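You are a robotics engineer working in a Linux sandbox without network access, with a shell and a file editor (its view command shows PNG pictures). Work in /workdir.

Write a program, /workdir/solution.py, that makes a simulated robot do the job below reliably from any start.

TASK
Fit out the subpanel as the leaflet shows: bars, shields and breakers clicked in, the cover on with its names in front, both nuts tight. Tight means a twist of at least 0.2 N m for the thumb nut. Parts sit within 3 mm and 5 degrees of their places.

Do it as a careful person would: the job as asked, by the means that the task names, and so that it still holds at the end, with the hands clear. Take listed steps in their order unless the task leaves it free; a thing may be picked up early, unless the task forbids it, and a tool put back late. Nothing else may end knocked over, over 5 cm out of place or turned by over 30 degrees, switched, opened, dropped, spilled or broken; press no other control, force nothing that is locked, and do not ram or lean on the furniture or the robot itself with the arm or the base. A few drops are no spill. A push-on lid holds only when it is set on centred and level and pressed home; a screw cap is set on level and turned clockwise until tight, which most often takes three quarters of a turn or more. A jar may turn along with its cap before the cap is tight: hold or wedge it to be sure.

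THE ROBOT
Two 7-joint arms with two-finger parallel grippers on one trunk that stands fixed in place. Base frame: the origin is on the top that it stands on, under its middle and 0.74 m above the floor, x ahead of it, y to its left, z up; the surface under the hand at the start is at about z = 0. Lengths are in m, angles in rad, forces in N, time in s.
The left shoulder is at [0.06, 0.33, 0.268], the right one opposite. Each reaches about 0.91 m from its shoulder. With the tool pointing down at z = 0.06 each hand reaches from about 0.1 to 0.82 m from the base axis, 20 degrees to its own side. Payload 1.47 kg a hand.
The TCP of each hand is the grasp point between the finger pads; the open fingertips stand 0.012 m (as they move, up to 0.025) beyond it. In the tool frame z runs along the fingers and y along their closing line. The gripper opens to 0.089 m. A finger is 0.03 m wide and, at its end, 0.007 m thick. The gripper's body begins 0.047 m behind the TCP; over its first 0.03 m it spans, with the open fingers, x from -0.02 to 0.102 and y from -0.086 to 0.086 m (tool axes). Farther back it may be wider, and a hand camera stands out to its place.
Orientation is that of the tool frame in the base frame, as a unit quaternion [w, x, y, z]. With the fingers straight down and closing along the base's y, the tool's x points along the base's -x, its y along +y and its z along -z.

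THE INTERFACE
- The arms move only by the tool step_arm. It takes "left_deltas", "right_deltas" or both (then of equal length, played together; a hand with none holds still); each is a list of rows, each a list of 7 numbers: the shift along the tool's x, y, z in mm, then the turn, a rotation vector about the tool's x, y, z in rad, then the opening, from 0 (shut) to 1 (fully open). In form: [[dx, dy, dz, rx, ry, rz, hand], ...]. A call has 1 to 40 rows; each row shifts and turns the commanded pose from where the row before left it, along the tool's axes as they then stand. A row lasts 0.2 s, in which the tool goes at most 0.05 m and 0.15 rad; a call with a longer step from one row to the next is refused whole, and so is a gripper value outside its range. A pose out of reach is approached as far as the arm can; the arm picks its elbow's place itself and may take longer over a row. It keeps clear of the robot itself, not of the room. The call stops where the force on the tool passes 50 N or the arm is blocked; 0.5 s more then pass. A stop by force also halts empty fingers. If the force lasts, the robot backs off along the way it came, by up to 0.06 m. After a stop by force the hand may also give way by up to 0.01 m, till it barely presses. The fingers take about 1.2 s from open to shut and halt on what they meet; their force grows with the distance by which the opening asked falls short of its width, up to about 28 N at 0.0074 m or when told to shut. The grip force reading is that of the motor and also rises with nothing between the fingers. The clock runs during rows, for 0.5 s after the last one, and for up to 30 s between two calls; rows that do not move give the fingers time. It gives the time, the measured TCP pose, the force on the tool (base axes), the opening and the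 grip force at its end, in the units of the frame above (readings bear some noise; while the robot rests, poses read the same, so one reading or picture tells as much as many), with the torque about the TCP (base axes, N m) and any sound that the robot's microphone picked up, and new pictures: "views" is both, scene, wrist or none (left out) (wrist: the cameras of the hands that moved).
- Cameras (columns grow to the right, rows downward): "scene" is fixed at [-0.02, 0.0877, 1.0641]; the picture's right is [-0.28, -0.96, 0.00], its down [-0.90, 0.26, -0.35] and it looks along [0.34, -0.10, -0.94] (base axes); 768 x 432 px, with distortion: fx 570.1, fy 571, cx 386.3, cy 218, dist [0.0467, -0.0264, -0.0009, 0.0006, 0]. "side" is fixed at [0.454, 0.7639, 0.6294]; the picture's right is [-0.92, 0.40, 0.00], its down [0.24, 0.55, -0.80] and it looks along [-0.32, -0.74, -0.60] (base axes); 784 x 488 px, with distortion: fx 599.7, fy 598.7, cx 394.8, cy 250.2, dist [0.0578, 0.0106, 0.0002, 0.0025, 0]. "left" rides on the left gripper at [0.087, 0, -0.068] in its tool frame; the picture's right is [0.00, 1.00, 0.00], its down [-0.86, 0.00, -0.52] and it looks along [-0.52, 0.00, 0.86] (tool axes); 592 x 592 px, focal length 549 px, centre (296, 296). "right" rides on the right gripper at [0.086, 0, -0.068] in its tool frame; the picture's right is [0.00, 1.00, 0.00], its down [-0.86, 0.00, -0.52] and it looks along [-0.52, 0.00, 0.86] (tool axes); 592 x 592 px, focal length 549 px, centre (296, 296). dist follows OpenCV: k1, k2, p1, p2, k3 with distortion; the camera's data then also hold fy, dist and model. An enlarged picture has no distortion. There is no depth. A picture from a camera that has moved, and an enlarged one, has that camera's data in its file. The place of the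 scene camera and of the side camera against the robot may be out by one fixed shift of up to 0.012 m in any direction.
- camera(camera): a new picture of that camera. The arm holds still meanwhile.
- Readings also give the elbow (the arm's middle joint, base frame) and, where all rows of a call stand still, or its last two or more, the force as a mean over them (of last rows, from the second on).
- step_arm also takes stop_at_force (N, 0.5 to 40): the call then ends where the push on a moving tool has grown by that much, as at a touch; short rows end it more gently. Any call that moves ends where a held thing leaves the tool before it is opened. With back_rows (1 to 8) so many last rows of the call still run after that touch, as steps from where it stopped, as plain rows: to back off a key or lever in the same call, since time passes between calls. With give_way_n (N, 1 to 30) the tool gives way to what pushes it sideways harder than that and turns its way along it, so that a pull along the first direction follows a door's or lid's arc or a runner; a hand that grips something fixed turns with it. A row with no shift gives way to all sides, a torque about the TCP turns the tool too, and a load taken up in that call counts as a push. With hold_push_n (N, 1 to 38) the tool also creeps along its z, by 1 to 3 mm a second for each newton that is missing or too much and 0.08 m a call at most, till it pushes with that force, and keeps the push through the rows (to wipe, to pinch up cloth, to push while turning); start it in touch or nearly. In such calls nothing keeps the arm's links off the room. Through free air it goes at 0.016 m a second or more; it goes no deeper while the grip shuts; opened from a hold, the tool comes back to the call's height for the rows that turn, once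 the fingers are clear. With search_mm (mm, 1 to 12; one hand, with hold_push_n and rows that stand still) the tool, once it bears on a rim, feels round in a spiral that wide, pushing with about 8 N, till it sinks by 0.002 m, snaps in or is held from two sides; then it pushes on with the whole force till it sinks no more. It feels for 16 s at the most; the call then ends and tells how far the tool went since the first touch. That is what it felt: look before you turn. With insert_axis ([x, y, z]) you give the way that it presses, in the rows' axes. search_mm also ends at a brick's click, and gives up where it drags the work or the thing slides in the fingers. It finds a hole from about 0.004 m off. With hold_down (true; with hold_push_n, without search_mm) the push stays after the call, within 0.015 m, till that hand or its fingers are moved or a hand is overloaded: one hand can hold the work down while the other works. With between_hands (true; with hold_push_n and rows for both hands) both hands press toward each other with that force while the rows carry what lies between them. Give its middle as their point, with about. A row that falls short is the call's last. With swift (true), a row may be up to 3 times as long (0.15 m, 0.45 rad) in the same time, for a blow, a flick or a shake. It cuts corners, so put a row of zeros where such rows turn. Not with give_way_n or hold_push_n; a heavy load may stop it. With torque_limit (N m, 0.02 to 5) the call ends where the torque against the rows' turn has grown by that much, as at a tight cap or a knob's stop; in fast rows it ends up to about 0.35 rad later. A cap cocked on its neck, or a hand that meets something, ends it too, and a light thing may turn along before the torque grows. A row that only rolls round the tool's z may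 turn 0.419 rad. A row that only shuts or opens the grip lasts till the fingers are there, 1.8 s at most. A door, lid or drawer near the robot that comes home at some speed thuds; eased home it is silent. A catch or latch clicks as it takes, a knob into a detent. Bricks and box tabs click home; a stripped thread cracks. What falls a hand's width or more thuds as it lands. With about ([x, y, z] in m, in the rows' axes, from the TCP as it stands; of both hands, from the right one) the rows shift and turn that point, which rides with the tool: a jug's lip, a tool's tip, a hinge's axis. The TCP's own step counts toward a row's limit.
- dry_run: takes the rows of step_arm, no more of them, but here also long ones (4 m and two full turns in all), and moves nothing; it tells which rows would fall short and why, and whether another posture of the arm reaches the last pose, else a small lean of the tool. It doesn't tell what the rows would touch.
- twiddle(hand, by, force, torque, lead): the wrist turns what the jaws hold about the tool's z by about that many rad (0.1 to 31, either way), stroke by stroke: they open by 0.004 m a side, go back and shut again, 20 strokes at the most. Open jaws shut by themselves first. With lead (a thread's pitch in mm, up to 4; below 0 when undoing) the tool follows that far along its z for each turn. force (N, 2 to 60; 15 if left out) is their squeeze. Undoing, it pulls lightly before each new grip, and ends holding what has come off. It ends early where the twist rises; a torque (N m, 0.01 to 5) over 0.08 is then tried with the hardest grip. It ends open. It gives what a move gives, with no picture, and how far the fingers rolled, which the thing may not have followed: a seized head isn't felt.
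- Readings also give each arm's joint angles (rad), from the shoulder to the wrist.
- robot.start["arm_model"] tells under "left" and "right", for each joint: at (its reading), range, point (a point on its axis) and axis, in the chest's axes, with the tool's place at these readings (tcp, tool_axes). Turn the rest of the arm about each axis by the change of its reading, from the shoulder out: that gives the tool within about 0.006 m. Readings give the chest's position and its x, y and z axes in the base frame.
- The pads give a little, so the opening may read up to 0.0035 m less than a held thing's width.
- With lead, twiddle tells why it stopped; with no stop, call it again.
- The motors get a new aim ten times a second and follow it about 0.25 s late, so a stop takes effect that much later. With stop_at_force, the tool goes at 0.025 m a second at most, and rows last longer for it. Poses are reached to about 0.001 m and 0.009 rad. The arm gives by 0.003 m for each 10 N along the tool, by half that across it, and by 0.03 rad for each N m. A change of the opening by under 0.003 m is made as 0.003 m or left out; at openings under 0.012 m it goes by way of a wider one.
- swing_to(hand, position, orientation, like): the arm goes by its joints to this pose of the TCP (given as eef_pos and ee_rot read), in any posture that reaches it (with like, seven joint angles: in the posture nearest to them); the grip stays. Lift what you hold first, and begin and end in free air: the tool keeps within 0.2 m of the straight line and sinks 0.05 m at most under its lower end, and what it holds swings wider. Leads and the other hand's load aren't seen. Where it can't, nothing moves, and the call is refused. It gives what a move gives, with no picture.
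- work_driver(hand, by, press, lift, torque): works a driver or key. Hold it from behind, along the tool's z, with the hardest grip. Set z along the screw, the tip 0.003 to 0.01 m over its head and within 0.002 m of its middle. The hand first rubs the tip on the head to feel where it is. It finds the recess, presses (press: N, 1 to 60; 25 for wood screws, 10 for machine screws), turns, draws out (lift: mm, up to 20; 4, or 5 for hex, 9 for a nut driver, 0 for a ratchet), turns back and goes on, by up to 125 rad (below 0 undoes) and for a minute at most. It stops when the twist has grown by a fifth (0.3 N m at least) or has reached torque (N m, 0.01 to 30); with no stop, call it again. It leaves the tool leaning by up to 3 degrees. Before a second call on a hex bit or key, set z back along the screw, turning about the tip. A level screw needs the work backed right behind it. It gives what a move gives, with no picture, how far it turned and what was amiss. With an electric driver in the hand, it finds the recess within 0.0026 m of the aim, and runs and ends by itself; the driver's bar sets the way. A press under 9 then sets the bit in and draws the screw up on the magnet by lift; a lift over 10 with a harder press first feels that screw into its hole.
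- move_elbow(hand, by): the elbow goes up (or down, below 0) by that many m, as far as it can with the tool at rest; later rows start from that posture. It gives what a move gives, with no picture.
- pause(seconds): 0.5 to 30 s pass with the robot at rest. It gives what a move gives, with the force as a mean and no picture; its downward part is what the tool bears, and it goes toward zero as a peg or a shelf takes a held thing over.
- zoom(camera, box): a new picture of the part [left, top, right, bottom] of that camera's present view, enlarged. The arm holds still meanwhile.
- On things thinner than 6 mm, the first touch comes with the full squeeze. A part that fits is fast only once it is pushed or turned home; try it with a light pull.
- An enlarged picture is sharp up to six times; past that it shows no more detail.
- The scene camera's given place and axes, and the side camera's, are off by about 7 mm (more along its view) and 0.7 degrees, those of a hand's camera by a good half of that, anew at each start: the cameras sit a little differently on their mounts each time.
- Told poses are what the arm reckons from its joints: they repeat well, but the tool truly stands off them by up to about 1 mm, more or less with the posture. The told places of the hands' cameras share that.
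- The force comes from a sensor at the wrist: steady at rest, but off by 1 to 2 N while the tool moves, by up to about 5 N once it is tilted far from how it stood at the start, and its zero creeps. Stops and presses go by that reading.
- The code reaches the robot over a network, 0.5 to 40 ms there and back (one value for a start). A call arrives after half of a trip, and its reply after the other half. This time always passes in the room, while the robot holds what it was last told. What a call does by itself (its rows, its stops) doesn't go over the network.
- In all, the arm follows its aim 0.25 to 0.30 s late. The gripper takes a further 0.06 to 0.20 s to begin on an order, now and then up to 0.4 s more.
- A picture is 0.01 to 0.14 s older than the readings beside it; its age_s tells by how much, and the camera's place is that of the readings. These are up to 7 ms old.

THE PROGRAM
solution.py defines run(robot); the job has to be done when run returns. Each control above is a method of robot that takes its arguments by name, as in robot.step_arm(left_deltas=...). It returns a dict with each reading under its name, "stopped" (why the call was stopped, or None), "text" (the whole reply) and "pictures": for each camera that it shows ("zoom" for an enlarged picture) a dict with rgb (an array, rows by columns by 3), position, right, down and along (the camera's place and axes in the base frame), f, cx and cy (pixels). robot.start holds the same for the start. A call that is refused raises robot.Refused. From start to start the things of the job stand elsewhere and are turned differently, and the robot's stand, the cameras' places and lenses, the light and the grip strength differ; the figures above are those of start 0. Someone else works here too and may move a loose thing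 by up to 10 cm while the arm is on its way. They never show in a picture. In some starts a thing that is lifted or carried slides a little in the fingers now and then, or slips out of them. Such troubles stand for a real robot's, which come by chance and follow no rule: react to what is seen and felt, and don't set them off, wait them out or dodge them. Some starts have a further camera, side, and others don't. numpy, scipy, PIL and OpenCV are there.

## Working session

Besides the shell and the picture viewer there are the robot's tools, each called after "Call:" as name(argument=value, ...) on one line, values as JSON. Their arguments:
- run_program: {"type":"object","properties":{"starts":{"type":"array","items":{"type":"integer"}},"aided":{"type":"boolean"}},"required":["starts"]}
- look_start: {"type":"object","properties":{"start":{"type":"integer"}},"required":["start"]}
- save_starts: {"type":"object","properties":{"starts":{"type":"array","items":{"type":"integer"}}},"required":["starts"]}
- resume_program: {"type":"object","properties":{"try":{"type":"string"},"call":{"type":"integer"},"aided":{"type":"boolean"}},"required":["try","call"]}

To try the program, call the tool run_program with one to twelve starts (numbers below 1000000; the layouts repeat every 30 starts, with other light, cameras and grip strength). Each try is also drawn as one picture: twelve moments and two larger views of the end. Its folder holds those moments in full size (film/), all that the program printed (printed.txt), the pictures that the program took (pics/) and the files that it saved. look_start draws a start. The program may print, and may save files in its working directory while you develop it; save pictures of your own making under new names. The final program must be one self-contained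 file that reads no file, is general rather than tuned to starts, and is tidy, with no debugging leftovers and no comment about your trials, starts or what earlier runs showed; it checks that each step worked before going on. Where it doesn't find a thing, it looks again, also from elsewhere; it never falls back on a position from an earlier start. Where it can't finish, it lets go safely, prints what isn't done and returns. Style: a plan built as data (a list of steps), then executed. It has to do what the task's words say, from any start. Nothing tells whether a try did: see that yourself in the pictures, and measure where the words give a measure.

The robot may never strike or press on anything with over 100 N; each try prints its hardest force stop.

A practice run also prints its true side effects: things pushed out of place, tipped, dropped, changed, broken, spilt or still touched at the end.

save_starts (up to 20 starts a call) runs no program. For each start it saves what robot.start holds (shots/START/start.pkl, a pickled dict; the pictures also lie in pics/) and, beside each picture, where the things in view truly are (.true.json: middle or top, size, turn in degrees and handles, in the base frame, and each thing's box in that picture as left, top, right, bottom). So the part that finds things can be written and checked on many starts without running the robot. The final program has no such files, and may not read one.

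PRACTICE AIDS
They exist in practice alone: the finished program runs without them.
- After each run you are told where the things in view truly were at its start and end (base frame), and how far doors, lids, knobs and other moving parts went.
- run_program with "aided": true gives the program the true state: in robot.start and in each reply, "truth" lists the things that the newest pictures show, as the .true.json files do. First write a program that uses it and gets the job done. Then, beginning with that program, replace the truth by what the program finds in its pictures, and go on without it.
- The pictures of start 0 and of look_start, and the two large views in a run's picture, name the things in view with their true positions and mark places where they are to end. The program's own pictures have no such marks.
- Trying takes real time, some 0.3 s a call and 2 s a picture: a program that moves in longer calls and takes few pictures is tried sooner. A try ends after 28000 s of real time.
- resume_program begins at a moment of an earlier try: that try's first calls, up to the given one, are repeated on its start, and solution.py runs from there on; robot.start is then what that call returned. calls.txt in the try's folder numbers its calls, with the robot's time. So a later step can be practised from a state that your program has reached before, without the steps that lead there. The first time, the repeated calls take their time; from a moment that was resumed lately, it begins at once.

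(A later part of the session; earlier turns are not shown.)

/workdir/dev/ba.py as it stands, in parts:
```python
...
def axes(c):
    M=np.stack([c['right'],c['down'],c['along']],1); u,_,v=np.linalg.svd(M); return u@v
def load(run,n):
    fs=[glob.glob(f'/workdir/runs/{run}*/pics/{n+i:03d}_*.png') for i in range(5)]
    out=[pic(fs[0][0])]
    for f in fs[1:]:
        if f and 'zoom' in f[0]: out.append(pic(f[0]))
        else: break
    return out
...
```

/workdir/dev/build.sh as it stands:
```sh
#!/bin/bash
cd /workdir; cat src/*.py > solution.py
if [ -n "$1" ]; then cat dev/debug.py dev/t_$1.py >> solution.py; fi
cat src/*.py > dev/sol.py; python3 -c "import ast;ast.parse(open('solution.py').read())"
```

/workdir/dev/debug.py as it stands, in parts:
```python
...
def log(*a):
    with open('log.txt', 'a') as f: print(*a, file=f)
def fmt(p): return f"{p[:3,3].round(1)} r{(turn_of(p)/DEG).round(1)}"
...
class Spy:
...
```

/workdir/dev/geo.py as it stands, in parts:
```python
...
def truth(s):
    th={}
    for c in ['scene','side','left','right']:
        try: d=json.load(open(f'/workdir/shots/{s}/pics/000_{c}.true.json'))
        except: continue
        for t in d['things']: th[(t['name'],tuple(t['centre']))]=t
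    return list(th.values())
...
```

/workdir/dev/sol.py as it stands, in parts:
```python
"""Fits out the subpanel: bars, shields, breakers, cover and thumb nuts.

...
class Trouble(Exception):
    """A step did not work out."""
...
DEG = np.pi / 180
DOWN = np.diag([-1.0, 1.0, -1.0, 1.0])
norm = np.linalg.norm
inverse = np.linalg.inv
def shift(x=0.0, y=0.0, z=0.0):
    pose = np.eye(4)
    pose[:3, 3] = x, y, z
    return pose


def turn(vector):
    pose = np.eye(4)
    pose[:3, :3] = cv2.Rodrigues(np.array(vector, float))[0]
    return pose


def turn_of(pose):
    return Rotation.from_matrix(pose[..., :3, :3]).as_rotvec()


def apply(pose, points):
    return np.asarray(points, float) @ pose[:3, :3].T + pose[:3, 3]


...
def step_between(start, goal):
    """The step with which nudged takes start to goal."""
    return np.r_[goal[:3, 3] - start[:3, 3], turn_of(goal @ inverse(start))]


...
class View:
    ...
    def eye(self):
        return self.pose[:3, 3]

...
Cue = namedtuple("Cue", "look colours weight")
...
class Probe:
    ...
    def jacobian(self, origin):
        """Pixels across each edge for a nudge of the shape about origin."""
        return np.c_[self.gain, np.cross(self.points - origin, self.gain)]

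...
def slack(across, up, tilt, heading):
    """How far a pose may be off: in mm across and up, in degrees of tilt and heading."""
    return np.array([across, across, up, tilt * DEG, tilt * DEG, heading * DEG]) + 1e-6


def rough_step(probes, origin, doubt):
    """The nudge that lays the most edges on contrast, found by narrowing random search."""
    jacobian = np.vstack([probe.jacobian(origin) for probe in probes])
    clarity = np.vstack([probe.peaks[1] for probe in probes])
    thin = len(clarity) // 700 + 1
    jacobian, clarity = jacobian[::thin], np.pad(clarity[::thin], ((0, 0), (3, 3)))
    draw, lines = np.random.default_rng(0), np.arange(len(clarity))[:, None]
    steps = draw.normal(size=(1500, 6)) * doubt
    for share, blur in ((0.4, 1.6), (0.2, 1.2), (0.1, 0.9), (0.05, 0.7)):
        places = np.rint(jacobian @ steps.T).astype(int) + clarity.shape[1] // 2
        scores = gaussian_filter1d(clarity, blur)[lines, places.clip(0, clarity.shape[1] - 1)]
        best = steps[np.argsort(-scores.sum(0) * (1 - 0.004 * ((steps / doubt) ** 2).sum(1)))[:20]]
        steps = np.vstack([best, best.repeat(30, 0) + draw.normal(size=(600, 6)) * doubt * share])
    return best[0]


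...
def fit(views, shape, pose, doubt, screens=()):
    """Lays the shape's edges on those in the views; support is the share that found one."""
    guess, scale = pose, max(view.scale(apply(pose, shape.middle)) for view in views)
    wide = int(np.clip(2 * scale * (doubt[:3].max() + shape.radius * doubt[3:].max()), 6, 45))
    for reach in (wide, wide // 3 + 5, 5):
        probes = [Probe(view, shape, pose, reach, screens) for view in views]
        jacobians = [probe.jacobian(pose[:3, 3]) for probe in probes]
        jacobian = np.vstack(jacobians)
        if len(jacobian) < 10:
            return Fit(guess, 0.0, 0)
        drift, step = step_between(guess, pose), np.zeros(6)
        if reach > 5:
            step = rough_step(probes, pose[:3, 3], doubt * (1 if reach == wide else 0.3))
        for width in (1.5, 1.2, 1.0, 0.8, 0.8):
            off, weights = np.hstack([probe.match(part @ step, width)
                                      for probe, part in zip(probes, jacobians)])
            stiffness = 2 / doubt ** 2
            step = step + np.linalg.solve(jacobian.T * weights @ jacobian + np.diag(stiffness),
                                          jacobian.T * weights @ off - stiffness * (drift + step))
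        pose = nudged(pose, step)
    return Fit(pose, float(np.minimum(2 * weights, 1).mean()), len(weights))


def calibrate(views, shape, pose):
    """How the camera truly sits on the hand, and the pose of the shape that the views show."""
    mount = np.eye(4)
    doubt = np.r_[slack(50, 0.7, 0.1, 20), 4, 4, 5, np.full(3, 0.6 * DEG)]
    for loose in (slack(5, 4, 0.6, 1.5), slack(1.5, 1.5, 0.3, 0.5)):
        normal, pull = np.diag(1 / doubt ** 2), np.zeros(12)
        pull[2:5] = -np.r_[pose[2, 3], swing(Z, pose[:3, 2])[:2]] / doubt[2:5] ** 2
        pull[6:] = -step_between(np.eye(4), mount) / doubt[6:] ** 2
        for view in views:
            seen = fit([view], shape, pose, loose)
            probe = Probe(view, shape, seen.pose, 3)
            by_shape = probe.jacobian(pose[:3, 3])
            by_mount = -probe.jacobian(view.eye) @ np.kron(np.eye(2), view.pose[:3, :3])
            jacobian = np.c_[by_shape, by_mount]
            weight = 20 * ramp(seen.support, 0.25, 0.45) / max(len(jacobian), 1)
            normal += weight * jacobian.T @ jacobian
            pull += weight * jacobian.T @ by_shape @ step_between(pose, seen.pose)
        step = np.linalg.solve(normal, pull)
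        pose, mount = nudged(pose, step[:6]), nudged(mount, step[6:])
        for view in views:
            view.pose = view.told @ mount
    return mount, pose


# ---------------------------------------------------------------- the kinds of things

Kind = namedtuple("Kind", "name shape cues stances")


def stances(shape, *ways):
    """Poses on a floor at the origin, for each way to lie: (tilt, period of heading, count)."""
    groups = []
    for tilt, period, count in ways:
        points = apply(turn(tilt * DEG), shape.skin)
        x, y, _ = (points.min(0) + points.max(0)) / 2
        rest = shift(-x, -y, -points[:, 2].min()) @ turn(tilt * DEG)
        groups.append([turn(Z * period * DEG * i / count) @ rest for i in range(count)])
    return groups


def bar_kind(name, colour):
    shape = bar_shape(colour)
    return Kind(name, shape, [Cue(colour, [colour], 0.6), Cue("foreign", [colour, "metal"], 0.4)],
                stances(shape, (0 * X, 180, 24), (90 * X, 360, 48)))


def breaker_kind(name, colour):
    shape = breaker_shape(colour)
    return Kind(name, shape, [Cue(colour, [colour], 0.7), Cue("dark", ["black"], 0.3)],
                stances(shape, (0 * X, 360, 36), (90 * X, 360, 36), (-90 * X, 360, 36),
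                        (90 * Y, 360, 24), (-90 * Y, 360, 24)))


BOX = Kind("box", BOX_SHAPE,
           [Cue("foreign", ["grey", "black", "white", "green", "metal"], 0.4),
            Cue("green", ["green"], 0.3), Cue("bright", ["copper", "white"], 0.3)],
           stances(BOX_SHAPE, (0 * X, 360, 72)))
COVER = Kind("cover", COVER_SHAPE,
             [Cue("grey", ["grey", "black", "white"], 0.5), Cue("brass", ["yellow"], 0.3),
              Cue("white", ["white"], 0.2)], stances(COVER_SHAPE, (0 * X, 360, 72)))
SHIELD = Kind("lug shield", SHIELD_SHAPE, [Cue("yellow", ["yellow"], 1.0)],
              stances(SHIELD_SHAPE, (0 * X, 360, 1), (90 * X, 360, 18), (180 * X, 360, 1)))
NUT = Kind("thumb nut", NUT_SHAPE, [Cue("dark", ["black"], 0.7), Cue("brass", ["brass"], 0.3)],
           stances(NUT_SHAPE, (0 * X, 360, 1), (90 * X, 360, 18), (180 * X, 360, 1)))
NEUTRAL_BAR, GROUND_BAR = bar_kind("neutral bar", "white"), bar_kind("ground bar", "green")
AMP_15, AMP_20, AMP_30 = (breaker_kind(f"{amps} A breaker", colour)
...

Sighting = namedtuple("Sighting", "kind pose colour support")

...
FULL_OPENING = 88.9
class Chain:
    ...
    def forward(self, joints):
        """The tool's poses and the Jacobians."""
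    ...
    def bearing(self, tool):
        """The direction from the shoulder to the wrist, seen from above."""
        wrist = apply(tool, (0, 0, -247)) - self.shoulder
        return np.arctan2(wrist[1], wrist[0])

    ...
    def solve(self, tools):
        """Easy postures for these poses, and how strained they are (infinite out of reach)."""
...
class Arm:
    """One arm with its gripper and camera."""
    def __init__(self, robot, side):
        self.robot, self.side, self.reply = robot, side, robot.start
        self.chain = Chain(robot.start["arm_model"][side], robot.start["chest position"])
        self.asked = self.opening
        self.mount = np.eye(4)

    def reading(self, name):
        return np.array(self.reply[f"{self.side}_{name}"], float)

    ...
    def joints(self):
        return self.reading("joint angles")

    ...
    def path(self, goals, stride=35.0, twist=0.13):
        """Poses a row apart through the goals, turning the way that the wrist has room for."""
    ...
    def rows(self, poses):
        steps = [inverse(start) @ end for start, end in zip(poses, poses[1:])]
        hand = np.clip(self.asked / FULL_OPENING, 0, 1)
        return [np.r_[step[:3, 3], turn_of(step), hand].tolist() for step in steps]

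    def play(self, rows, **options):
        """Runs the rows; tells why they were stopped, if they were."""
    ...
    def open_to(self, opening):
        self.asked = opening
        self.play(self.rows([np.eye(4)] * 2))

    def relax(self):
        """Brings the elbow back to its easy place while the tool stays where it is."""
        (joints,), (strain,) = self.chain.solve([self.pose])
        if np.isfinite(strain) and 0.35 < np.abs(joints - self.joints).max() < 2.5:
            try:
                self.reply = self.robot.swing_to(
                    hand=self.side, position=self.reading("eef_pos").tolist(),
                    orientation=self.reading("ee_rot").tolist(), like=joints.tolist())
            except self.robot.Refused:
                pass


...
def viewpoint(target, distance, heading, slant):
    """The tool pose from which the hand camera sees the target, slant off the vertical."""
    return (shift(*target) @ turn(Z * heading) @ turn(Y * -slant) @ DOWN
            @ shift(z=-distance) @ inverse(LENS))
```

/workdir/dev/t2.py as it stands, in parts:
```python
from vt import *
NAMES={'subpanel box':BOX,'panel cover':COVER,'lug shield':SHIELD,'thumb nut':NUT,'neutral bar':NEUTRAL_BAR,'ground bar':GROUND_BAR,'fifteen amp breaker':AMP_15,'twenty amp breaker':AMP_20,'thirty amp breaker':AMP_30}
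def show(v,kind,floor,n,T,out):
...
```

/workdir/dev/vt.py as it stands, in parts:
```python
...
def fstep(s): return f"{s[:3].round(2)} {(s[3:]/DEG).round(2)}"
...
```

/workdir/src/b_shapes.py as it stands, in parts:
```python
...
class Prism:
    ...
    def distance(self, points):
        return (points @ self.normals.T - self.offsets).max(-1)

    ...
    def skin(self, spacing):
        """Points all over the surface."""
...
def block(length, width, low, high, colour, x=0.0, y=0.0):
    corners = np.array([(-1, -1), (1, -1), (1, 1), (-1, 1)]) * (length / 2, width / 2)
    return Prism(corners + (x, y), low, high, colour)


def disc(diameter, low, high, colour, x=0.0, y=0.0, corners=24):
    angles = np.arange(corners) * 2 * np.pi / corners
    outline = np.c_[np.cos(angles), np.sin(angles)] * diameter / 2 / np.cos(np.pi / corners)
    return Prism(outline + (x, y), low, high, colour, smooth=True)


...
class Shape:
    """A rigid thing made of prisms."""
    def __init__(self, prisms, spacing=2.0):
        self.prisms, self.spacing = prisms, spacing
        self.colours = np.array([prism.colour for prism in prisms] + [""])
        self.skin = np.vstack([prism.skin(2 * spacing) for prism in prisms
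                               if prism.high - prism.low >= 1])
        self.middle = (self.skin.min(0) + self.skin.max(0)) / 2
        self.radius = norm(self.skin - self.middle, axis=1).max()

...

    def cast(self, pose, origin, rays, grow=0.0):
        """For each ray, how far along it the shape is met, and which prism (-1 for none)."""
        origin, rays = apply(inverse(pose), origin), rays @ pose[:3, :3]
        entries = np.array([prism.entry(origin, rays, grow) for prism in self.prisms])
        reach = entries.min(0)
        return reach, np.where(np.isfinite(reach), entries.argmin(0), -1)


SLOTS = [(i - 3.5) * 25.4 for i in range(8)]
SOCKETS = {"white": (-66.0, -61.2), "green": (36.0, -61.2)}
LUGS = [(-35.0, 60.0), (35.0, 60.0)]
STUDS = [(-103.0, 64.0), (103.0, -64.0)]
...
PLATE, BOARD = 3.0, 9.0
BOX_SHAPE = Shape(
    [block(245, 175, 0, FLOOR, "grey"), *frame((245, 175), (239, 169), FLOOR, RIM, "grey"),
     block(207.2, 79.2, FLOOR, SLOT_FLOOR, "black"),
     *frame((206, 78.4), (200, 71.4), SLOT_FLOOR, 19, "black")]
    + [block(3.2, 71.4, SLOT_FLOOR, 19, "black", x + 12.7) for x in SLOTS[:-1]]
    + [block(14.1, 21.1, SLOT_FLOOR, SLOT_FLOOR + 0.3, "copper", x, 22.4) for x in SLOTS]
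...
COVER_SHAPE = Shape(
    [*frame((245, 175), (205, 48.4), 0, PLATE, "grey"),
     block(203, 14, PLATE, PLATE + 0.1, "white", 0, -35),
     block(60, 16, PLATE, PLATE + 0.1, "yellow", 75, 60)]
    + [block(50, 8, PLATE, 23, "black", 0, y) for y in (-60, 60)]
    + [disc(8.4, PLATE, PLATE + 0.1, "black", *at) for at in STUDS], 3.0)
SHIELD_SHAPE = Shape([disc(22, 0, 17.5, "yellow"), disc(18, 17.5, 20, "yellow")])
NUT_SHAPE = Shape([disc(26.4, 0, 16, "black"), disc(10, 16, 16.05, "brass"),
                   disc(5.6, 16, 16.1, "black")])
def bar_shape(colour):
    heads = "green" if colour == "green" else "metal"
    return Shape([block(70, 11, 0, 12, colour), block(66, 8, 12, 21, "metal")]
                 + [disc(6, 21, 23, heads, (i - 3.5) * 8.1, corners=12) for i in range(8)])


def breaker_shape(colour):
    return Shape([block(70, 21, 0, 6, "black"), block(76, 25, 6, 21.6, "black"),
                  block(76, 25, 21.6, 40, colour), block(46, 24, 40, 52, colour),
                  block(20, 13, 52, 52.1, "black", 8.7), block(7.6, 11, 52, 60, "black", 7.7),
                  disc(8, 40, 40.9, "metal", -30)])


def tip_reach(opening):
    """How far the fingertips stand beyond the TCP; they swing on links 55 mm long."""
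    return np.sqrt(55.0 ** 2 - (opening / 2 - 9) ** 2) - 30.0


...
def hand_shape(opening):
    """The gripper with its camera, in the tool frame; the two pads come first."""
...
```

View /workdir/view/m.png

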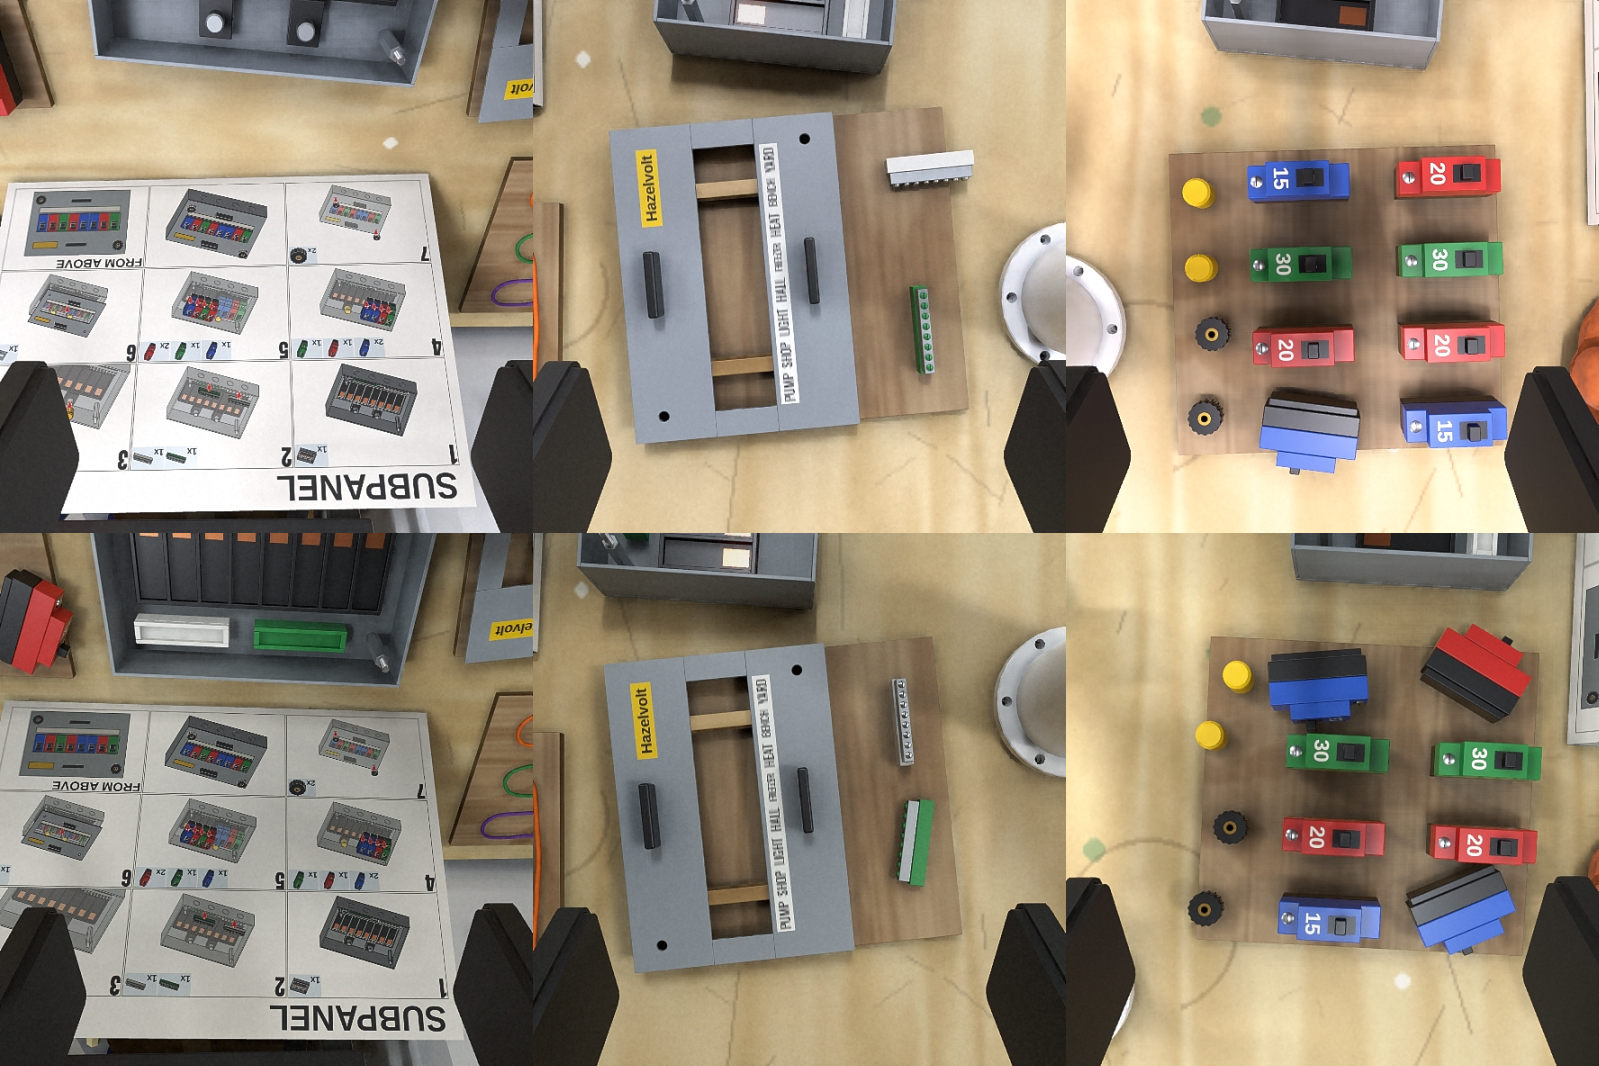

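```bash
cd /workdir; python3 - <<'E'
import re
def sub(f,a,b,n=1):
    s=open(f).read(); assert a in s,(f,a); open(f,'w').write(s.replace(a,b) if n==0 else s.replace(a,b,n))
open('dev/ed.py','w').write('''def sub(f,a,b,n=1):
    f='/workdir/'+f; s=open(f).read(); assert a in s,(f,a); assert n!=1 or s.count(a)==1,('many',f,a); open(f,'w').write(s.replace(a,b))
def between(f,a,z,b):
    f='/workdir/'+f; s=open(f).read(); i=s.index(a); j=s.index(z,i) if z else len(s); open(f,'w').write(s[:i]+b+s[j:])
''')
f='src/b_shapes.py'
sub(f,'''        self.middle = (self.skin.min(0) + self.skin.max(0)) / 2
''','''        self.low, self.high = self.skin.min(0), self.skin.max(0)
        self.middle = (self.low + self.high) / 2
''')
sub(f,'''    def cast(self, pose''','''    def near(self, pose, points, limit):
        """The points within about limit of the shape, in its frame, and their distances."""
        points = apply(inverse(pose), points)
        for axis in range(3):
            along = points[:, axis]
            points = points[(along > self.low[axis] - limit) & (along < self.high[axis] + limit)]
        return points, np.min([prism.distance(points) for prism in self.prisms], axis=0)

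    def cast(self, pose''')
sub(f,"return (points @ self.normals.T - self.offsets).max(-1)","return (self.normals @ points.T - self.offsets[:, None]).max(0)")
f='src/c_vision.py'
sub(f,'''    """How far a pose may be off: in mm across and up, in degrees of tilt and heading."""
    return np.array([across, across, up, tilt * DEG, tilt * DEG, heading * DEG]) + 1e-6
''','''    """How far a pose may be off: in mm across and up, in degrees of tilt and heading."""
    return slack_in(np.eye(4), (across, across, up), (tilt, tilt, heading))


def slack_in(axes, shifts, turns):
    """The same along and about the axes of a pose; each column is one likely nudge."""
    return np.kron(np.eye(2), axes[:3, :3]) * np.r_[shifts, np.multiply(turns, DEG)]
''')
sub(f,'''    jacobian = np.vstack([probe.jacobian(origin) for probe in probes])
''','''    jacobian = np.vstack([probe.jacobian(origin) for probe in probes]) @ doubt
''')
sub(f,"steps = draw.normal(size=(1500, 6)) * doubt","steps = draw.normal(size=(1500, 6))")
sub(f,"((steps / doubt) ** 2)","(steps ** 2)")
sub(f,"draw.normal(size=(600, 6)) * doubt * share","draw.normal(size=(600, 6)) * share")
sub(f,"    return best[0]\n","    return doubt @ best[0]\n")
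sub(f,"    wide = int(np.clip(2 * scale * (doubt[:3].max() + shape.radius * doubt[3:].max()), 6, 45))\n","""    sizes, stiffness = norm(doubt, axis=0), 2 * inverse(doubt @ doubt.T)
    wide = int(np.clip(2 * scale * (sizes[:3].max() + shape.radius * sizes[3:].max()), 6, 60))
""")
sub(f,"            stiffness = 2 / doubt ** 2\n","")
sub(f,"doubt = np.r_[slack(50, 0.7, 0.1, 20),","doubt = np.r_[slack(50, 0.7, 0.1, 20).diagonal(),")

s=open('src/c_vision2.py').read()
tail=s[s.index('Sighting = '):]
open('src/c_vision2.py','w').write('''# ---------------------------------------------------------------- the kinds of things

Grip = namedtuple("Grip", "tool width penalty")
Kind = namedtuple("Kind", "name shape cues stances twins grips rough_grips",
                  defaults=([np.eye(4)], [], []))
LEANS = (0, 15, -15, 30, -30, 45, -45)


def grips(closing, width, approach, tips, leans=(0,)):
    """Tool poses in a thing's frame, such that the fingers end level with one of the tips."""
    found = []
    for (rank, tip), lean, sign in itertools.product(enumerate(tips), leans, (1, -1)):
        tool, angle = shift(*tip), sign * lean * DEG
        tool[:3, :3] = np.stack([sign * np.cross(closing, approach), sign * closing, approach], 1)
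        corner = -np.sign(angle) * 15
        tool = (tool @ shift(corner * np.cos(2 * angle)) @ turn(Y * angle)
                @ shift(-corner, 0, -tip_reach(width)))
        found.append(Grip(tool, width, 0.2 * rank + abs(angle)))
    return found


def twins(count):
    """The turns about its z that leave a thing as it was."""
    return [turn(Z * 2 * np.pi * i / count) for i in range(count)]


def stances(shape, *ways):
    """Poses on a floor at the origin, for each way to lie: (tilt, period of heading, count)."""
    groups = []
    for tilt, period, count in ways:
        points = apply(turn(tilt * DEG), shape.skin)
        x, y, _ = (points.min(0) + points.max(0)) / 2
        rest = shift(-x, -y, -points[:, 2].min()) @ turn(tilt * DEG)
        groups.append([turn(Z * period * DEG * i / count) @ rest for i in range(count)])
    return groups


def bar_kind(name, colour):
    shape = bar_shape(colour)
    rough = grips(X, 70, -Z, [(0, 0, 2.5)], LEANS)
    for sign in (1, -1):
        rough += grips(X, 70, sign * Y, [(0, sign * 3, 6)], LEANS)
        rough += grips(Z, 23, sign * Y, [(x, sign * 3, 11.5) for x in (0, 15, -15)], LEANS)
    return Kind(name, shape, [Cue(colour, [colour], 0.6), Cue("foreign", [colour, "metal"], 0.4)],
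                stances(shape, (0 * X, 180, 24), (90 * X, 360, 48)), twins(2),
                grips(Y, 8, -Z, [(0, 0, 13.2)], (0, 10, -10, 20, -20)), rough)


def breaker_kind(name, colour):
    shape = breaker_shape(colour)
    rough = grips(Y, 25, -Z, [(0, 0, 26)], LEANS)
    for sign in (1, -1):
        rough += grips(X, 76, sign * Y, [(0, sign * 8, z) for z in (21, 10, 34)], LEANS)
        rough += grips(Z, 52, sign * Y, [(-16, sign * 8, 26)])
        rough += grips(Y, 25, sign * X, [(-sign * 14, 0, 21)], LEANS)
    return Kind(name, shape, [Cue(colour, [colour], 0.7), Cue("dark", ["black"], 0.3)],
                stances(shape, (0 * X, 360, 36), (90 * X, 360, 36), (-90 * X, 360, 36),
                        (90 * Y, 360, 24), (-90 * Y, 360, 24)), twins(1),
                grips(X, 46, -Z, [(0, -4.5, 42), (0, 4.5, 42)]), rough)


def round_kind(name, shape, cues, tip):
    width, _, height = shape.high - shape.low
    return Kind(name, shape, cues,
                stances(shape, (0 * X, 360, 1), (90 * X, 360, 18), (180 * X, 360, 1)), twins(24),
                grips(Y, width, -Z, [(0, 0, tip)])[:1],
                grips(Y, width, -Z, [(0, 0, 3)], LEANS)[::2]
                + grips(Y, width, Z, [(0, 0, height - 3)], LEANS)[::2]
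                + grips(Y, width, X, [(width / 2 - 3, 0, height / 2)], LEANS))


BOX = Kind("box", BOX_SHAPE,
           [Cue("foreign", ["grey", "black", "white", "green", "metal"], 0.4),
            Cue("green", ["green"], 0.3), Cue("bright", ["copper", "white"], 0.3)],
           stances(BOX_SHAPE, (0 * X, 360, 72)))
COVER = Kind("cover", COVER_SHAPE,
             [Cue("grey", ["grey", "black", "white"], 0.5), Cue("brass", ["yellow"], 0.3),
              Cue("white", ["white"], 0.2)], stances(COVER_SHAPE, (0 * X, 360, 72)), twins(1),
             grips(Y, 8, -Z, [(0, -60, 5.5), (0, 60, 5.5)]))
SHIELD = round_kind("lug shield", SHIELD_SHAPE, [Cue("yellow", ["yellow"], 1.0)], 5)
NUT = round_kind("thumb nut", NUT_SHAPE,
                 [Cue("dark", ["black"], 0.7), Cue("brass", ["brass"], 0.3)], 4)
NEUTRAL_BAR, GROUND_BAR = bar_kind("neutral bar", "white"), bar_kind("ground bar", "green")
AMP_15, AMP_20, AMP_30 = (breaker_kind(f"{amps} A breaker", colour)
                          for amps, colour in ((15, "blue"), (20, "red"), (30, "green")))

'''+tail)

f='src/d_motion.py'
s=open(f).read()
i=s.index('    def relax(self)'); j=s.index('LENS =')
s=s[:i]+'''    def swing_to(self, goal, joints):
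        """Goes by the joints; tells why it was stopped, if it was."""
        try:
            self.reply = self.robot.swing_to(
                hand=self.side, position=(goal[:3, 3] / 1000).tolist(), like=joints.tolist(),
                orientation=np.roll(Rotation.from_matrix(goal[:3, :3]).as_quat(), 1).tolist())
        except self.robot.Refused as refusal:
            return str(refusal)
        return self.reply["stopped"]


'''+s[j:]
s=s.replace('''        self.mount = np.eye(4)
''','''        self.mount = np.eye(4)
        self.sign = np.sign(self.chain.shoulder[1])
        self.load = self.grip = None
''')
open(f,'w').write(s.rstrip()+'\n\n\n')
E
cat > src/e_bench.py <<'E'
# ---------------------------------------------------------------- the bench

GAP = 7.0


class Thing:
    """A thing on the bench; its seat is its pose in the box's frame once it is fitted."""

    def __init__(self, kind, pose):
        self.kind, self.shape, self.pose, self.seat = kind, kind.shape, pose, None

    @property
    def points(self):
        return apply(self.pose, self.shape.skin)

    @property
    def middle(self):
        return apply(self.pose, self.shape.middle)

    def tools(self, grip, pose=None):
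        """The tool poses that give this grip on the thing, where it is or at another pose."""
        return [(self.pose if pose is None else pose) @ twin @ grip.tool
                for twin in self.kind.twins]


def hand_clearance(tool, opening, points, floor):
    """The room round the hand; the farther from the fingertips, the more is kept in reserve."""
    hand = hand_shape(round(opening))
    near, distances = hand.near(tool, points, 25)
    heights = hand.skin @ tool[2, :3] + tool[2, 3] - floor
    behind = np.minimum(np.r_[near[:, 2], hand.skin[:, 2]], 0)
    return min((np.r_[distances, heights] + 0.06 * behind).min(), 25)


class Bench:
    """Where everything is, as far as it is known."""

    def __init__(self, arms):
        self.things = []
        posts = [disc(110, 0, 40, "dark"), disc(70, 0, 600, "dark"),
                 block(120, 60, 0, 130, "dark", 50)]
        for arm in arms:
            x, y, height = arm.chain.shoulder
            posts += [disc(134, 0, 15, "white", x, y), disc(104, 0, height + 60, "white", x, y)]
        self.fixtures = Shape(posts, 5.0).skin

    def all(self, kind):
        return [thing for thing in self.things if thing.kind is kind]

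    @property
    def box(self):
        return self.all(BOX)[0]

    def put_box(self, pose):
        self.box.pose = pose
        for thing in self.things:
            if thing.seat is not None:
                thing.pose = pose @ thing.seat

    def solids(self, *without):
        return [(thing.shape, thing.pose) for thing in self.things if thing not in without]

    def points(self, *without):
        return np.vstack([self.fixtures]
                         + [thing.points for thing in self.things if thing not in without])

    def costs(self, arm, tools, width, points, floor, backs=(0, 20, 45)):
        """How awkward it is to grip or let go at each tool pose; infinite where it cannot be."""
        tools = np.array(tools)
        costs = np.where(tools[:, 2, 2] < -0.3, 0, np.inf)
        if np.isfinite(costs).any():
            chosen = tools[np.isfinite(costs)]
            strains = arm.chain.solve([*chosen, *chosen @ shift(z=-70), *shift(z=70) @ chosen])[1]
            costs[np.isfinite(costs)] = strains.reshape(3, -1).max(0)
        best = np.inf
        for i in np.argsort(costs):
            if costs[i] >= best:
                costs[i] = np.inf
                continue
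            room = hand_clearance(tools[i], width, points, floor)
            for back in backs:
                if room > 0.7:
                    tool = tools[i] @ shift(z=-back)
                    room = min(room, hand_clearance(tool, width + GAP, points, floor))
            costs[i] += 2 / room if room > 0.7 else np.inf
            best = min(best, costs[i])
        return costs

    def best_tool(self, arm, thing, grip, pose=None):
        """The cost and the tool pose of the easiest way to hold a thing with a grip."""
        tools = thing.tools(grip, pose)
        floor = apply(thing.pose if pose is None else pose, thing.shape.skin)[:, 2].min()
        costs = self.costs(arm, tools, grip.width, self.points(thing), min(floor, BOARD))
        return costs.min(), tools[costs.argmin()]

    def room_along(self, arm, tools, points):
        """The least room round the hand and its load at each of these tool poses."""
        for tool in tools:
            room = hand_clearance(tool, arm.opening, points, BOARD)
            if arm.load:
                pose = tool @ inverse(arm.grip.tool)
                room = min(arm.load.shape.near(pose, points, 25)[1].min(initial=room),
                           apply(pose, arm.load.shape.skin)[:, 2].min() - BOARD)
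            yield room


E
cat > src/f_skills.py <<'E'
# ---------------------------------------------------------------- handling

class Worker:
    """Moves the arms about the bench, and takes things up."""

    def __init__(self, robot):
        self.robot = robot
        self.arms = [Arm(robot, "left"), Arm(robot, "right")]
        self.bench = Bench(self.arms)

    def other(self, arm):
        return self.arms[arm is self.arms[0]]

    def check(self, arm, stopped):
        """Keeps track of the load after a move, and raises Trouble if the move went wrong."""
        if arm.load:
            arm.load.pose = arm.pose @ inverse(arm.grip.tool)
            if abs(arm.opening + 1 - arm.grip.width) > 3.5:
                name, arm.load = arm.load.kind.name, None
                raise Trouble(f"the {name} is not in the fingers")
        if stopped:
            raise Trouble(f"the {arm.side} arm was stopped: {stopped}")

    def move(self, arm, *goals, **options):
        self.check(arm, arm.move(*goals, **options))

    def travel(self, arm, goal):
        """Takes the hand through free air to a pose, rising over what is in the way."""
        other = self.other(arm)
        points = np.vstack([self.bench.points(arm.load),
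                            apply(other.pose, hand_shape(round(other.opening)).skin)])
        step = step_between(arm.pose, goal)
        enough = min(20, min(self.bench.room_along(arm, [arm.pose, goal], points)) - 1)
        if norm(step[:3]) < 150 and norm(step[3:]) < 0.4:
            if all(room > enough for room in
                   self.bench.room_along(arm, arm.path([goal], 15), points)):
                return self.move(arm, goal)
        for rise, drop in sorted(itertools.product((0, 50, 110, 190), repeat=2), key=sum):
            start, end = shift(z=rise) @ arm.pose, shift(z=drop) @ goal
            (first, last), strains = arm.chain.solve([start, end])
            if not np.isfinite(strains[int(rise == 0):]).all():
                continue
            first = first if rise else arm.joints
            count = int(np.abs(last - first).max() / 0.06) + 2
            tools = arm.chain.forward(np.linspace(first, last, count))[0]
            if all(room > 20 for room in self.bench.room_along(arm, tools, points)):
                if rise:
                    self.move(arm, start)
                self.check(arm, arm.swing_to(end, last))
                return self.move(arm, goal) if drop else None
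        raise Trouble(f"the {arm.side} hand has no free way")

    def park(self, arm):
        rest = shift(140, arm.sign * 590, 290) @ turn(Z * (180 + arm.sign * 60) * DEG) @ DOWN
        if norm(step_between(arm.pose, rest)) > 20:
            self.travel(arm, rest)

    def refit(self, view, thing, doubt):
        return fit([view], thing.shape, thing.pose, doubt, self.bench.solids(thing))

    def take(self, arm, thing, grip, tool):
        """Looks closely at a thing, then grips it."""
        hold = inverse(thing.pose) @ tool
        self.travel(arm, tool @ shift(z=-70))
        arm.open_to(FULL_OPENING)
        seen = self.refit(arm.look(), thing, slack(2, 2, 0.5, 3))
        if seen.support < 0.45:
            raise Trouble(f"the {thing.kind.name} is not where it was")
        thing.pose = seen.pose
        tool = thing.pose @ hold
        arm.open_to(grip.width + GAP)
        self.move(arm, tool @ shift(z=-30))
        self.move(arm, tool, stride=3, stop_at_force=8)
        arm.open_to(0)
        arm.load, arm.grip = thing, grip._replace(tool=inverse(thing.pose) @ arm.pose)
        self.check(arm, None)

    def gauge(self, arm, view):
        """Measures how the load sits in the fingers."""
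        seen = self.refit(view, arm.load, slack_in(arm.pose, (2, 0.6, 2), (1, 4, 1)))
        if seen.support > 0.35:
            arm.load.pose = seen.pose
            arm.grip = arm.grip._replace(tool=inverse(seen.pose) @ arm.pose)

    def let_go(self, arm):
        arm.open_to(arm.grip.width + GAP)
        arm.load = None
        self.move(arm, arm.pose @ shift(z=-70), stride=20)


E
cat > dev/t_phys.py <<'E'
NAMES={'subpanel box':BOX,'panel cover':COVER,'lug shield':SHIELD,'thumb nut':NUT,'neutral bar':NEUTRAL_BAR,'ground bar':GROUND_BAR,'fifteen amp breaker':AMP_15,'twenty amp breaker':AMP_20,'thirty amp breaker':AMP_30}
OBS=[]
_refit=Worker.refit
def refit(self,view,thing,doubt):
    r=_refit(self,view,thing,doubt)
    log('   fit',thing.kind.name,fstep(step_between(thing.pose,r.pose)),round(r.support,2),r.count)
    OBS.append((view.call,view.pose,[(s,p) for s,p in view.hand],thing.kind.name,thing.pose,r.pose,[(t.kind.name,t.pose) for t in self.bench.things if t is not thing]))
    return r
Worker.refit=refit
_look=Arm.look
def look(self,box=None):
    v=_look(self,box); v.call=self.robot.n; v.hand=[(self.opening,self.pose)]; return v
Arm.look=look
def tlog(w,thing):
    T=[t for t in w.robot.truth if NAMES.get(t['name']) is thing.kind]
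    if T:
        t=min(T,key=lambda t:norm(np.array(t['centre'])*1000-thing.middle)); log('   TRUE',t,'mine',thing.middle.round(1))
def setup(robot):
    w=Worker(robot); L,R=w.arms; B=w.bench
    for arm in w.arms:
        p = arm.pose; p[0, 3] = min(p[0, 3], 380); p[2, 3] = max(p[2, 3], 300); arm.move(p)
    w.park(R); w.park(L); robot.camera(camera='scene')
    T={(t['name'],tuple(np.round(t['centre'],2))):t for t in robot.truth}
    for t in T.values():
        k=NAMES[t['name']]; B.things.append(Thing(k,shift(*np.array(t['centre'])*1000)@turn(Z*t.get('yaw',0)*DEG)@shift(*-k.shape.middle))); log(t)
    by=B.box.pose[1,3]
    B.fixtures=np.vstack([B.fixtures,[(488+z*0.577,y,z) for z in range(0,265,10) for y in np.arange(by-260,by+190,10)]])
    for arm in w.arms:
        box=B.box.pose[:3,3]+20*Z; b=arm.chain.bearing(shift(*box)@DOWN); V=[]
        for k in (135,45,-45,-135):
            w.travel(arm,viewpoint(box,300,np.pi+b+arm.sign*k*DEG,25*DEG)); V.append(arm.look())
        arm.mount,p=calibrate(V,BOX_SHAPE,B.box.pose); log('mount',fmt(arm.mount),fmt(p)); B.put_box(p); w.park(arm)
    return w
def put(w,kind,seat,depth):
    B=w.bench; t0=_tm.time(); opts=[]
    for th in B.all(kind):
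        if th.seat is None:
            for arm in w.arms:
                for g in kind.grips:
                    c,tool=B.best_tool(arm,th,g)
                    if np.isfinite(c): opts.append((c+g.penalty+B.best_tool(arm,th,g,B.box.pose@seat)[0],arm,th,g,tool))
    log('==',kind.name,[(round(o[0],2),o[1].side[0]) for o in opts],round(_tm.time()-t0,1))
    c,arm,th,g,tool=min(opts,key=lambda o:o[0])
    if not np.isfinite(c): raise Trouble('no grip')
    w.park(w.other(arm)); w.take(arm,th,g,tool)
    w.move(arm,shift(z=70)@arm.pose,stride=15)
    goal=B.best_tool(arm,th,g,B.box.pose@seat)[1]
    seat=min((seat@t for t in kind.twins),key=lambda s:norm(turn_of(inverse(B.box.pose@s@arm.grip.tool)@goal)))
    w.travel(arm,shift(z=70 if kind not in (COVER,NUT) else 45)@goal)
    for h in (depth+22,depth+3):
        v=arm.look(); w.gauge(arm,v); tlog(w,th); s=w.refit(v,B.box,slack(1.5,1,0.2,0.7))
        if s.support>0.4: B.put_box(s.pose)
        goal=B.box.pose@seat@arm.grip.tool
        side=B.box.pose[:3,0]*(1.5 if 'breaker' in kind.name else 0)
        up=arm.pose[2,3]-goal[2,3]
        w.move(arm,shift(*side+up*Z)@goal,shift(*side+h*Z)@goal,stride=4,stop_at_force=8)
    w.move(arm,shift(z=depth+3)@goal)
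    arm.move(shift(z=-1)@goal,stride=0.7,stop_at_force=5); log('   touch',fstep(step_between(goal,arm.pose)))
    if kind is NUT:
        arm.play(arm.rows([np.eye(4)]*4),hold_push_n=5); log('   press',fstep(step_between(goal,arm.pose)))
        arm.look(); tlog(w,th)
        for i in range(4):
            arm.reply=r=w.robot.twiddle(hand=arm.side,by=31,lead=1.0,torque=0.3); log(r['text'][:600]); log('   tw',fstep(step_between(goal,arm.pose)))
            arm.look(); tlog(w,th)
            if r['stopped']: break
    elif kind is not COVER:
        for f in (10,20,30,38):
            arm.play(arm.rows([np.eye(4)]*7),hold_push_n=f); log('   press',f,fstep(step_between(goal,arm.pose)))
            if 'click' in arm.reply['text']: log(arm.reply['text'][-400:]); break
    th.seat=seat; B.put_box(B.box.pose); w.let_go(arm)
    v=arm.look(); w.refit(v,B.box,slack(1.5,1,0.2,0.7)); w.refit(v,th,slack(1.5,3,2,2)); tlog(w,th)
def run(robot):
    robot=Spy(robot)
    try:
        w=setup(robot)
        plan=[(NEUTRAL_BAR,shift(*SOCKETS['white'],22),5),(GROUND_BAR,shift(*SOCKETS['green'],22),5)]+[(SHIELD,shift(*a,22),13) for a in LUGS]
        plan+=[(k,shift(x,0,14)@turn(Z*np.pi/2),5) for k,x in zip([AMP_30,AMP_20,AMP_15,AMP_15,AMP_20,AMP_30,AMP_20,AMP_15],SLOTS)]
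        plan+=[(COVER,shift(z=56),18)]+[(NUT,shift(*a,59),13) for a in STUDS]
        for p in plan:
            try: put(w,*p)
            except Exception as e:
                log('FAIL',_tb.format_exc()[-300:])
                if any(a.load for a in w.arms): break
    except Exception: log(_tb.format_exc())
    _pk.dump(OBS,open('obs.pkl','wb'))
E
dev/build.sh phys; cd dev; python3 -c "
import sol,geo
for t in geo.truth(16): print(t['name'],t['centre'],t.get('yaw'),t['size'])"
```

```text
subpanel box [0.291, 0.069, 0.036] 12.0 [0.245, 0.175, 0.072]
panel cover [0.339, 0.369, 0.037] -87.0 [0.245, 0.175, 0.023]
neutral bar [0.197, 0.306, 0.02] -87.0 [0.07, 0.011, 0.021]
ground bar [0.191, 0.416, 0.02] -87.0 [0.07, 0.011, 0.021]
lug shield [0.189, -0.184, 0.019] -30.0 [0.022, 0.022, 0.02]
lug shield [0.188, -0.251, 0.019] 17.0 [0.022, 0.022, 0.02]
thirty amp breaker [0.398, -0.206, 0.039] -82.0 [0.025, 0.076, 0.06]
twenty amp breaker [0.295, -0.283, 0.039] -82.0 [0.025, 0.076, 0.06]
fifteen amp breaker [0.416, -0.329, 0.039] -82.0 [0.025, 0.076, 0.06]
fifteen amp breaker [0.278, -0.161, 0.039] -82.0 [0.025, 0.076, 0.06]
twenty amp breaker [0.389, -0.145, 0.039] -82.0 [0.025, 0.076, 0.06]
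thirty amp breaker [0.286, -0.222, 0.039] -82.0 [0.025, 0.076, 0.06]
twenty amp breaker [0.407, -0.267, 0.039] -82.0 [0.025, 0.076, 0.06]
fifteen amp breaker [0.304, -0.345, 0.039] -82.0 [0.025, 0.076, 0.06]
thumb nut [0.214, -0.294, 0.017] -82.0 [0.027, 0.027, 0.016]
thumb nut [0.222, -0.353, 0.017] -82.0 [0.027, 0.027, 0.016]
```

Call:
run_program(starts=[16], aided=true)

```text
start 16: the program ran to its end; ended at 20 s after 13 calls; force stops 0; side effects: none; picture: runs/007_start16/film.png
truly, at the start (base frame, m): subpanel box middle [0.291, 0.069, 0.036], turned 12.0 degrees; panel cover middle [0.339, 0.369, 0.037], turned -87.0 degrees; neutral bar middle [0.197, 0.306, 0.02], turned -87.0 degrees; ground bar middle [0.191, 0.416, 0.02], turned -87.0 degrees; lug shield middle [0.189, -0.184, 0.019], turned -30.0 degrees; lug shield middle [0.188, -0.251, 0.019], turned 17.0 degrees; thirty amp breaker middle [0.398, -0.206, 0.039], turned -82.0 degrees; twenty amp breaker middle [0.295, -0.283, 0.039], turned -82.0 degrees; fifteen amp breaker middle [0.416, -0.329, 0.039], turned -82.0 degrees; fifteen amp breaker middle [0.278, -0.161, 0.039], turned -82.0 degrees; twenty amp breaker middle [0.389, -0.145, 0.039], turned -82.0 degrees; thirty amp breaker middle [0.286, -0.222, 0.039], turned -82.0 degrees; twenty amp breaker middle [0.407, -0.267, 0.039], turned -82.0 degrees; fifteen amp breaker middle [0.304, -0.345, 0.039], turned -82.0 degrees; thumb nut middle [0.214, -0.294, 0.017], turned -82.0 degrees; thumb nut middle [0.222, -0.353, 0.017], turned -82.0 degrees
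truly, at the end (base frame, m): subpanel box middle [0.291, 0.069, 0.036], turned 12.0 degrees; panel cover middle [0.339, 0.369, 0.037], turned -87.0 degrees; neutral bar middle [0.197, 0.306, 0.02], turned -87.0 degrees; ground bar middle [0.191, 0.416, 0.02], turned -87.0 degrees; lug shield middle [0.189, -0.184, 0.019], turned -30.0 degrees; lug shield middle [0.188, -0.251, 0.019], turned 17.0 degrees; thirty amp breaker middle [0.398, -0.206, 0.039], turned -82.0 degrees; twenty amp breaker middle [0.295, -0.283, 0.039], turned -82.0 degrees; fifteen amp breaker middle [0.416, -0.329, 0.039], turned -82.0 degrees; fifteen amp breaker middle [0.278, -0.161, 0.039], turned -82.0 degrees; twenty amp breaker middle [0.389, -0.145, 0.039], turned -82.0 degrees; thirty amp breaker middle [0.286, -0.222, 0.039], turned -82.0 degrees; twenty amp breaker middle [0.407, -0.267, 0.039], turned -82.0 degrees; fifteen amp breaker middle [0.304, -0.345, 0.039], turned -82.0 degrees; thumb nut middle [0.214, -0.294, 0.017], turned -82.0 degrees; thumb nut middle [0.222, -0.353, 0.017], turned -82.0 degrees
```

```bash
cd /workdir; grep -v "^{" runs/007_start16/log.txt | cut -c1-230 | tail -30
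```

```text
  #1 step_ l t1.3 p[379.8 130.1 300.3] F[0.0, -0.1, 0.0] M[0.02, -0.01, 0.0] o88.8/0.0 q[ 0.79 -0.35 -0.19  2.18 -0.07  1.31 -2.52]  
  #2 step_ r t2.1 p[ 379.7 -253.4  300.3] F[0.1, 0.0, -0.3] M[0.0, 0.0, 0.0] o88.8/0.0 q[ 1.28 -0.78 -0.74  2.28 -0.5   1.5  -2.4 ]  
  #3 swing r t5.7 p[ 139.7 -590.1  289.5] F[0.3, 0.0, -0.5] M[0.0, 0.02, 0.01] o88.8/0.0 q[-1.23 -0.72 -0.03  2.48 -0.02  1.39 -0.21] {'hand': 'right'} 
  #4 swing l t9.0 p[139.8 590.2 289.5] F[0.0, 0.2, -0.3] M[-0.02, -0.01, 0.01] o88.8/0.1 q[-1.23 -0.72 -0.03  2.48 -0.02  1.39 -0.2 ] {'hand': 'left'} 
  #5 camera {'camera': 'scene'} 
  #6 swing l t12.6 p[293.5 116.4 214.6] F[-0.1, 0.3, -0.1] M[-0.04, -0.01, 0.0] o88.8/0.0 q[ 0.72 -0.46  0.07  2.51 -0.06  1.16  2.32] {'hand': 'left'} 
  #7 camera {'camera': 'left'} 
  #8 swing l t15.2 p[338.5  66.3 214.7] F[-0.1, 0.0, 0.0] M[0.01, -0.02, 0.01] o88.8/0.2 q[ 0.77 -0.33  0.02  2.44 -0.08  0.96  0.78] {'hand': 'left'} 
  #9 camera {'camera': 'left'} 
  #10 swing l t17.7 p[288.1  20.6 215. ] F[0.3, -0.2, 0.1] M[0.04, 0.05, 0.0] o88.8/0.0 q[ 0.92 -0.33 -0.02  2.43  0.08  0.96 -0.78] {'hand': 'left'} 
  #11 camera {'camera': 'left'} 
  #12 swing l t20.2 p[242.8  72.4 214.9] F[0.0, 0.1, 0.2] M[-0.01, -0.01, 0.01] o88.8/0.0 q[ 0.93 -0.46 -0.03  2.51  0.08  1.16 -2.33] {'hand': 'left'} 
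  #13 camera {'camera': 'left'} 
Traceback (most recent call last):
  File "solution.py", line 1098, in run
    w=setup(robot)
  File "solution.py", line 1055, in setup
    arm.mount,p=calibrate(V,BOX_SHAPE,B.box.pose); log('mount',fmt(arm.mount),fmt(p)); B.put_box(p); w.park(arm)
                ~~~~~~~~~^^^^^^^^^^^^^^^^^^^^^^^^
  File "solution.py", line 487, in calibrate
    seen = fit([view], shape, pose, loose)
  File "solution.py", line 470, in fit
    off, weights = np.hstack([probe.match(part @ step, width)
                              ~~~~~~~~~~~^^^^^^^^^^^^^^^^^^^^
  File "solution.py", line 420, in match
    off = places - moved[:, None]
          ~~~~~~~^~~~~~~~~~~~~~~~
ValueError: operands could not be broadcast together with shapes (2801,67) (2801,1,6) 
```

```bash
cd /workdir; ls src dev runs; grep -n "stiffness" src/c_vision.py; sed -n '/^def fit/,/^def calibrate/p' src/c_vision.py; grep -n "yaw" dev/t_phys.py
```

```text
dev:
ba.py
ba004.pkl
build.sh
debug.py
dims.py
dims2.py
ed.py
geo.py
kin.py
lib0.py
montage.py
ortho.py
q.py
sol.py
sweep.py
t1.py
t2.py
t3.py
t4.py
t_collect.py
t_phys.py
vt.py

runs:
003_start0
004_start0
005_start0
006_start1
006_start2
007_start16

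src:
a_geometry.py
b_shapes.py
c_vision.py
c_vision2.py
d_motion.py
e_bench.py
f_skills.py
193:    sizes, stiffness = norm(doubt, axis=0), 2 * inverse(doubt @ doubt.T)
207:            step = step + np.linalg.solve(jacobian.T * weights @ jacobian + np.diag(stiffness),
208:                                          jacobian.T * weights @ off - stiffness * (drift + step))
def fit(views, shape, pose, doubt, screens=()):
    """Lays the shape's edges on those in the views; support is the share that found one."""
    guess, scale = pose, max(view.scale(apply(pose, shape.middle)) for view in views)
    sizes, stiffness = norm(doubt, axis=0), 2 * inverse(doubt @ doubt.T)
    wide = int(np.clip(2 * scale * (sizes[:3].max() + shape.radius * sizes[3:].max()), 6, 60))
    for reach in (wide, wide // 3 + 5, 5):
        probes = [Probe(view, shape, pose, reach, screens) for view in views]
        jacobians = [probe.jacobian(pose[:3, 3]) for probe in probes]
        jacobian = np.vstack(jacobians)
        if len(jacobian) < 10:
            return Fit(guess, 0.0, 0)
        drift, step = step_between(guess, pose), np.zeros(6)
        if reach > 5:
            step = rough_step(probes, pose[:3, 3], doubt * (1 if reach == wide else 0.3))
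        for width in (1.5, 1.2, 1.0, 0.8, 0.8):
            off, weights = np.hstack([probe.match(part @ step, width)
                                      for probe, part in zip(probes, jacobians)])
            step = step + np.linalg.solve(jacobian.T * weights @ jacobian + np.diag(stiffness),
                                          jacobian.T * weights @ off - stiffness * (drift + step))
        pose = nudged(pose, step)
    return Fit(pose, float(np.minimum(2 * weights, 1).mean()), len(weights))


def calibrate(views, shape, pose):
25:        k=NAMES[t['name']]; B.things.append(Thing(k,shift(*np.array(t['centre'])*1000)@turn(Z*t.get('yaw',0)*DEG)@shift(*-k.shape.middle))); log(t)
```

```bash
cd /workdir/dev; python3 - <<'E'
from ed import *
sub('src/c_vision.py','+ np.diag(stiffness),','+ stiffness,')
sub('src/c_vision.py','stiffness * (drift','stiffness @ (drift')
sub('dev/t_phys.py',"Z*t.get('yaw',0)*DEG","Z*(t.get('yaw',0)+90*('breaker' in k.name))*DEG")
E
./build.sh phys
```

```text
(no output)
```

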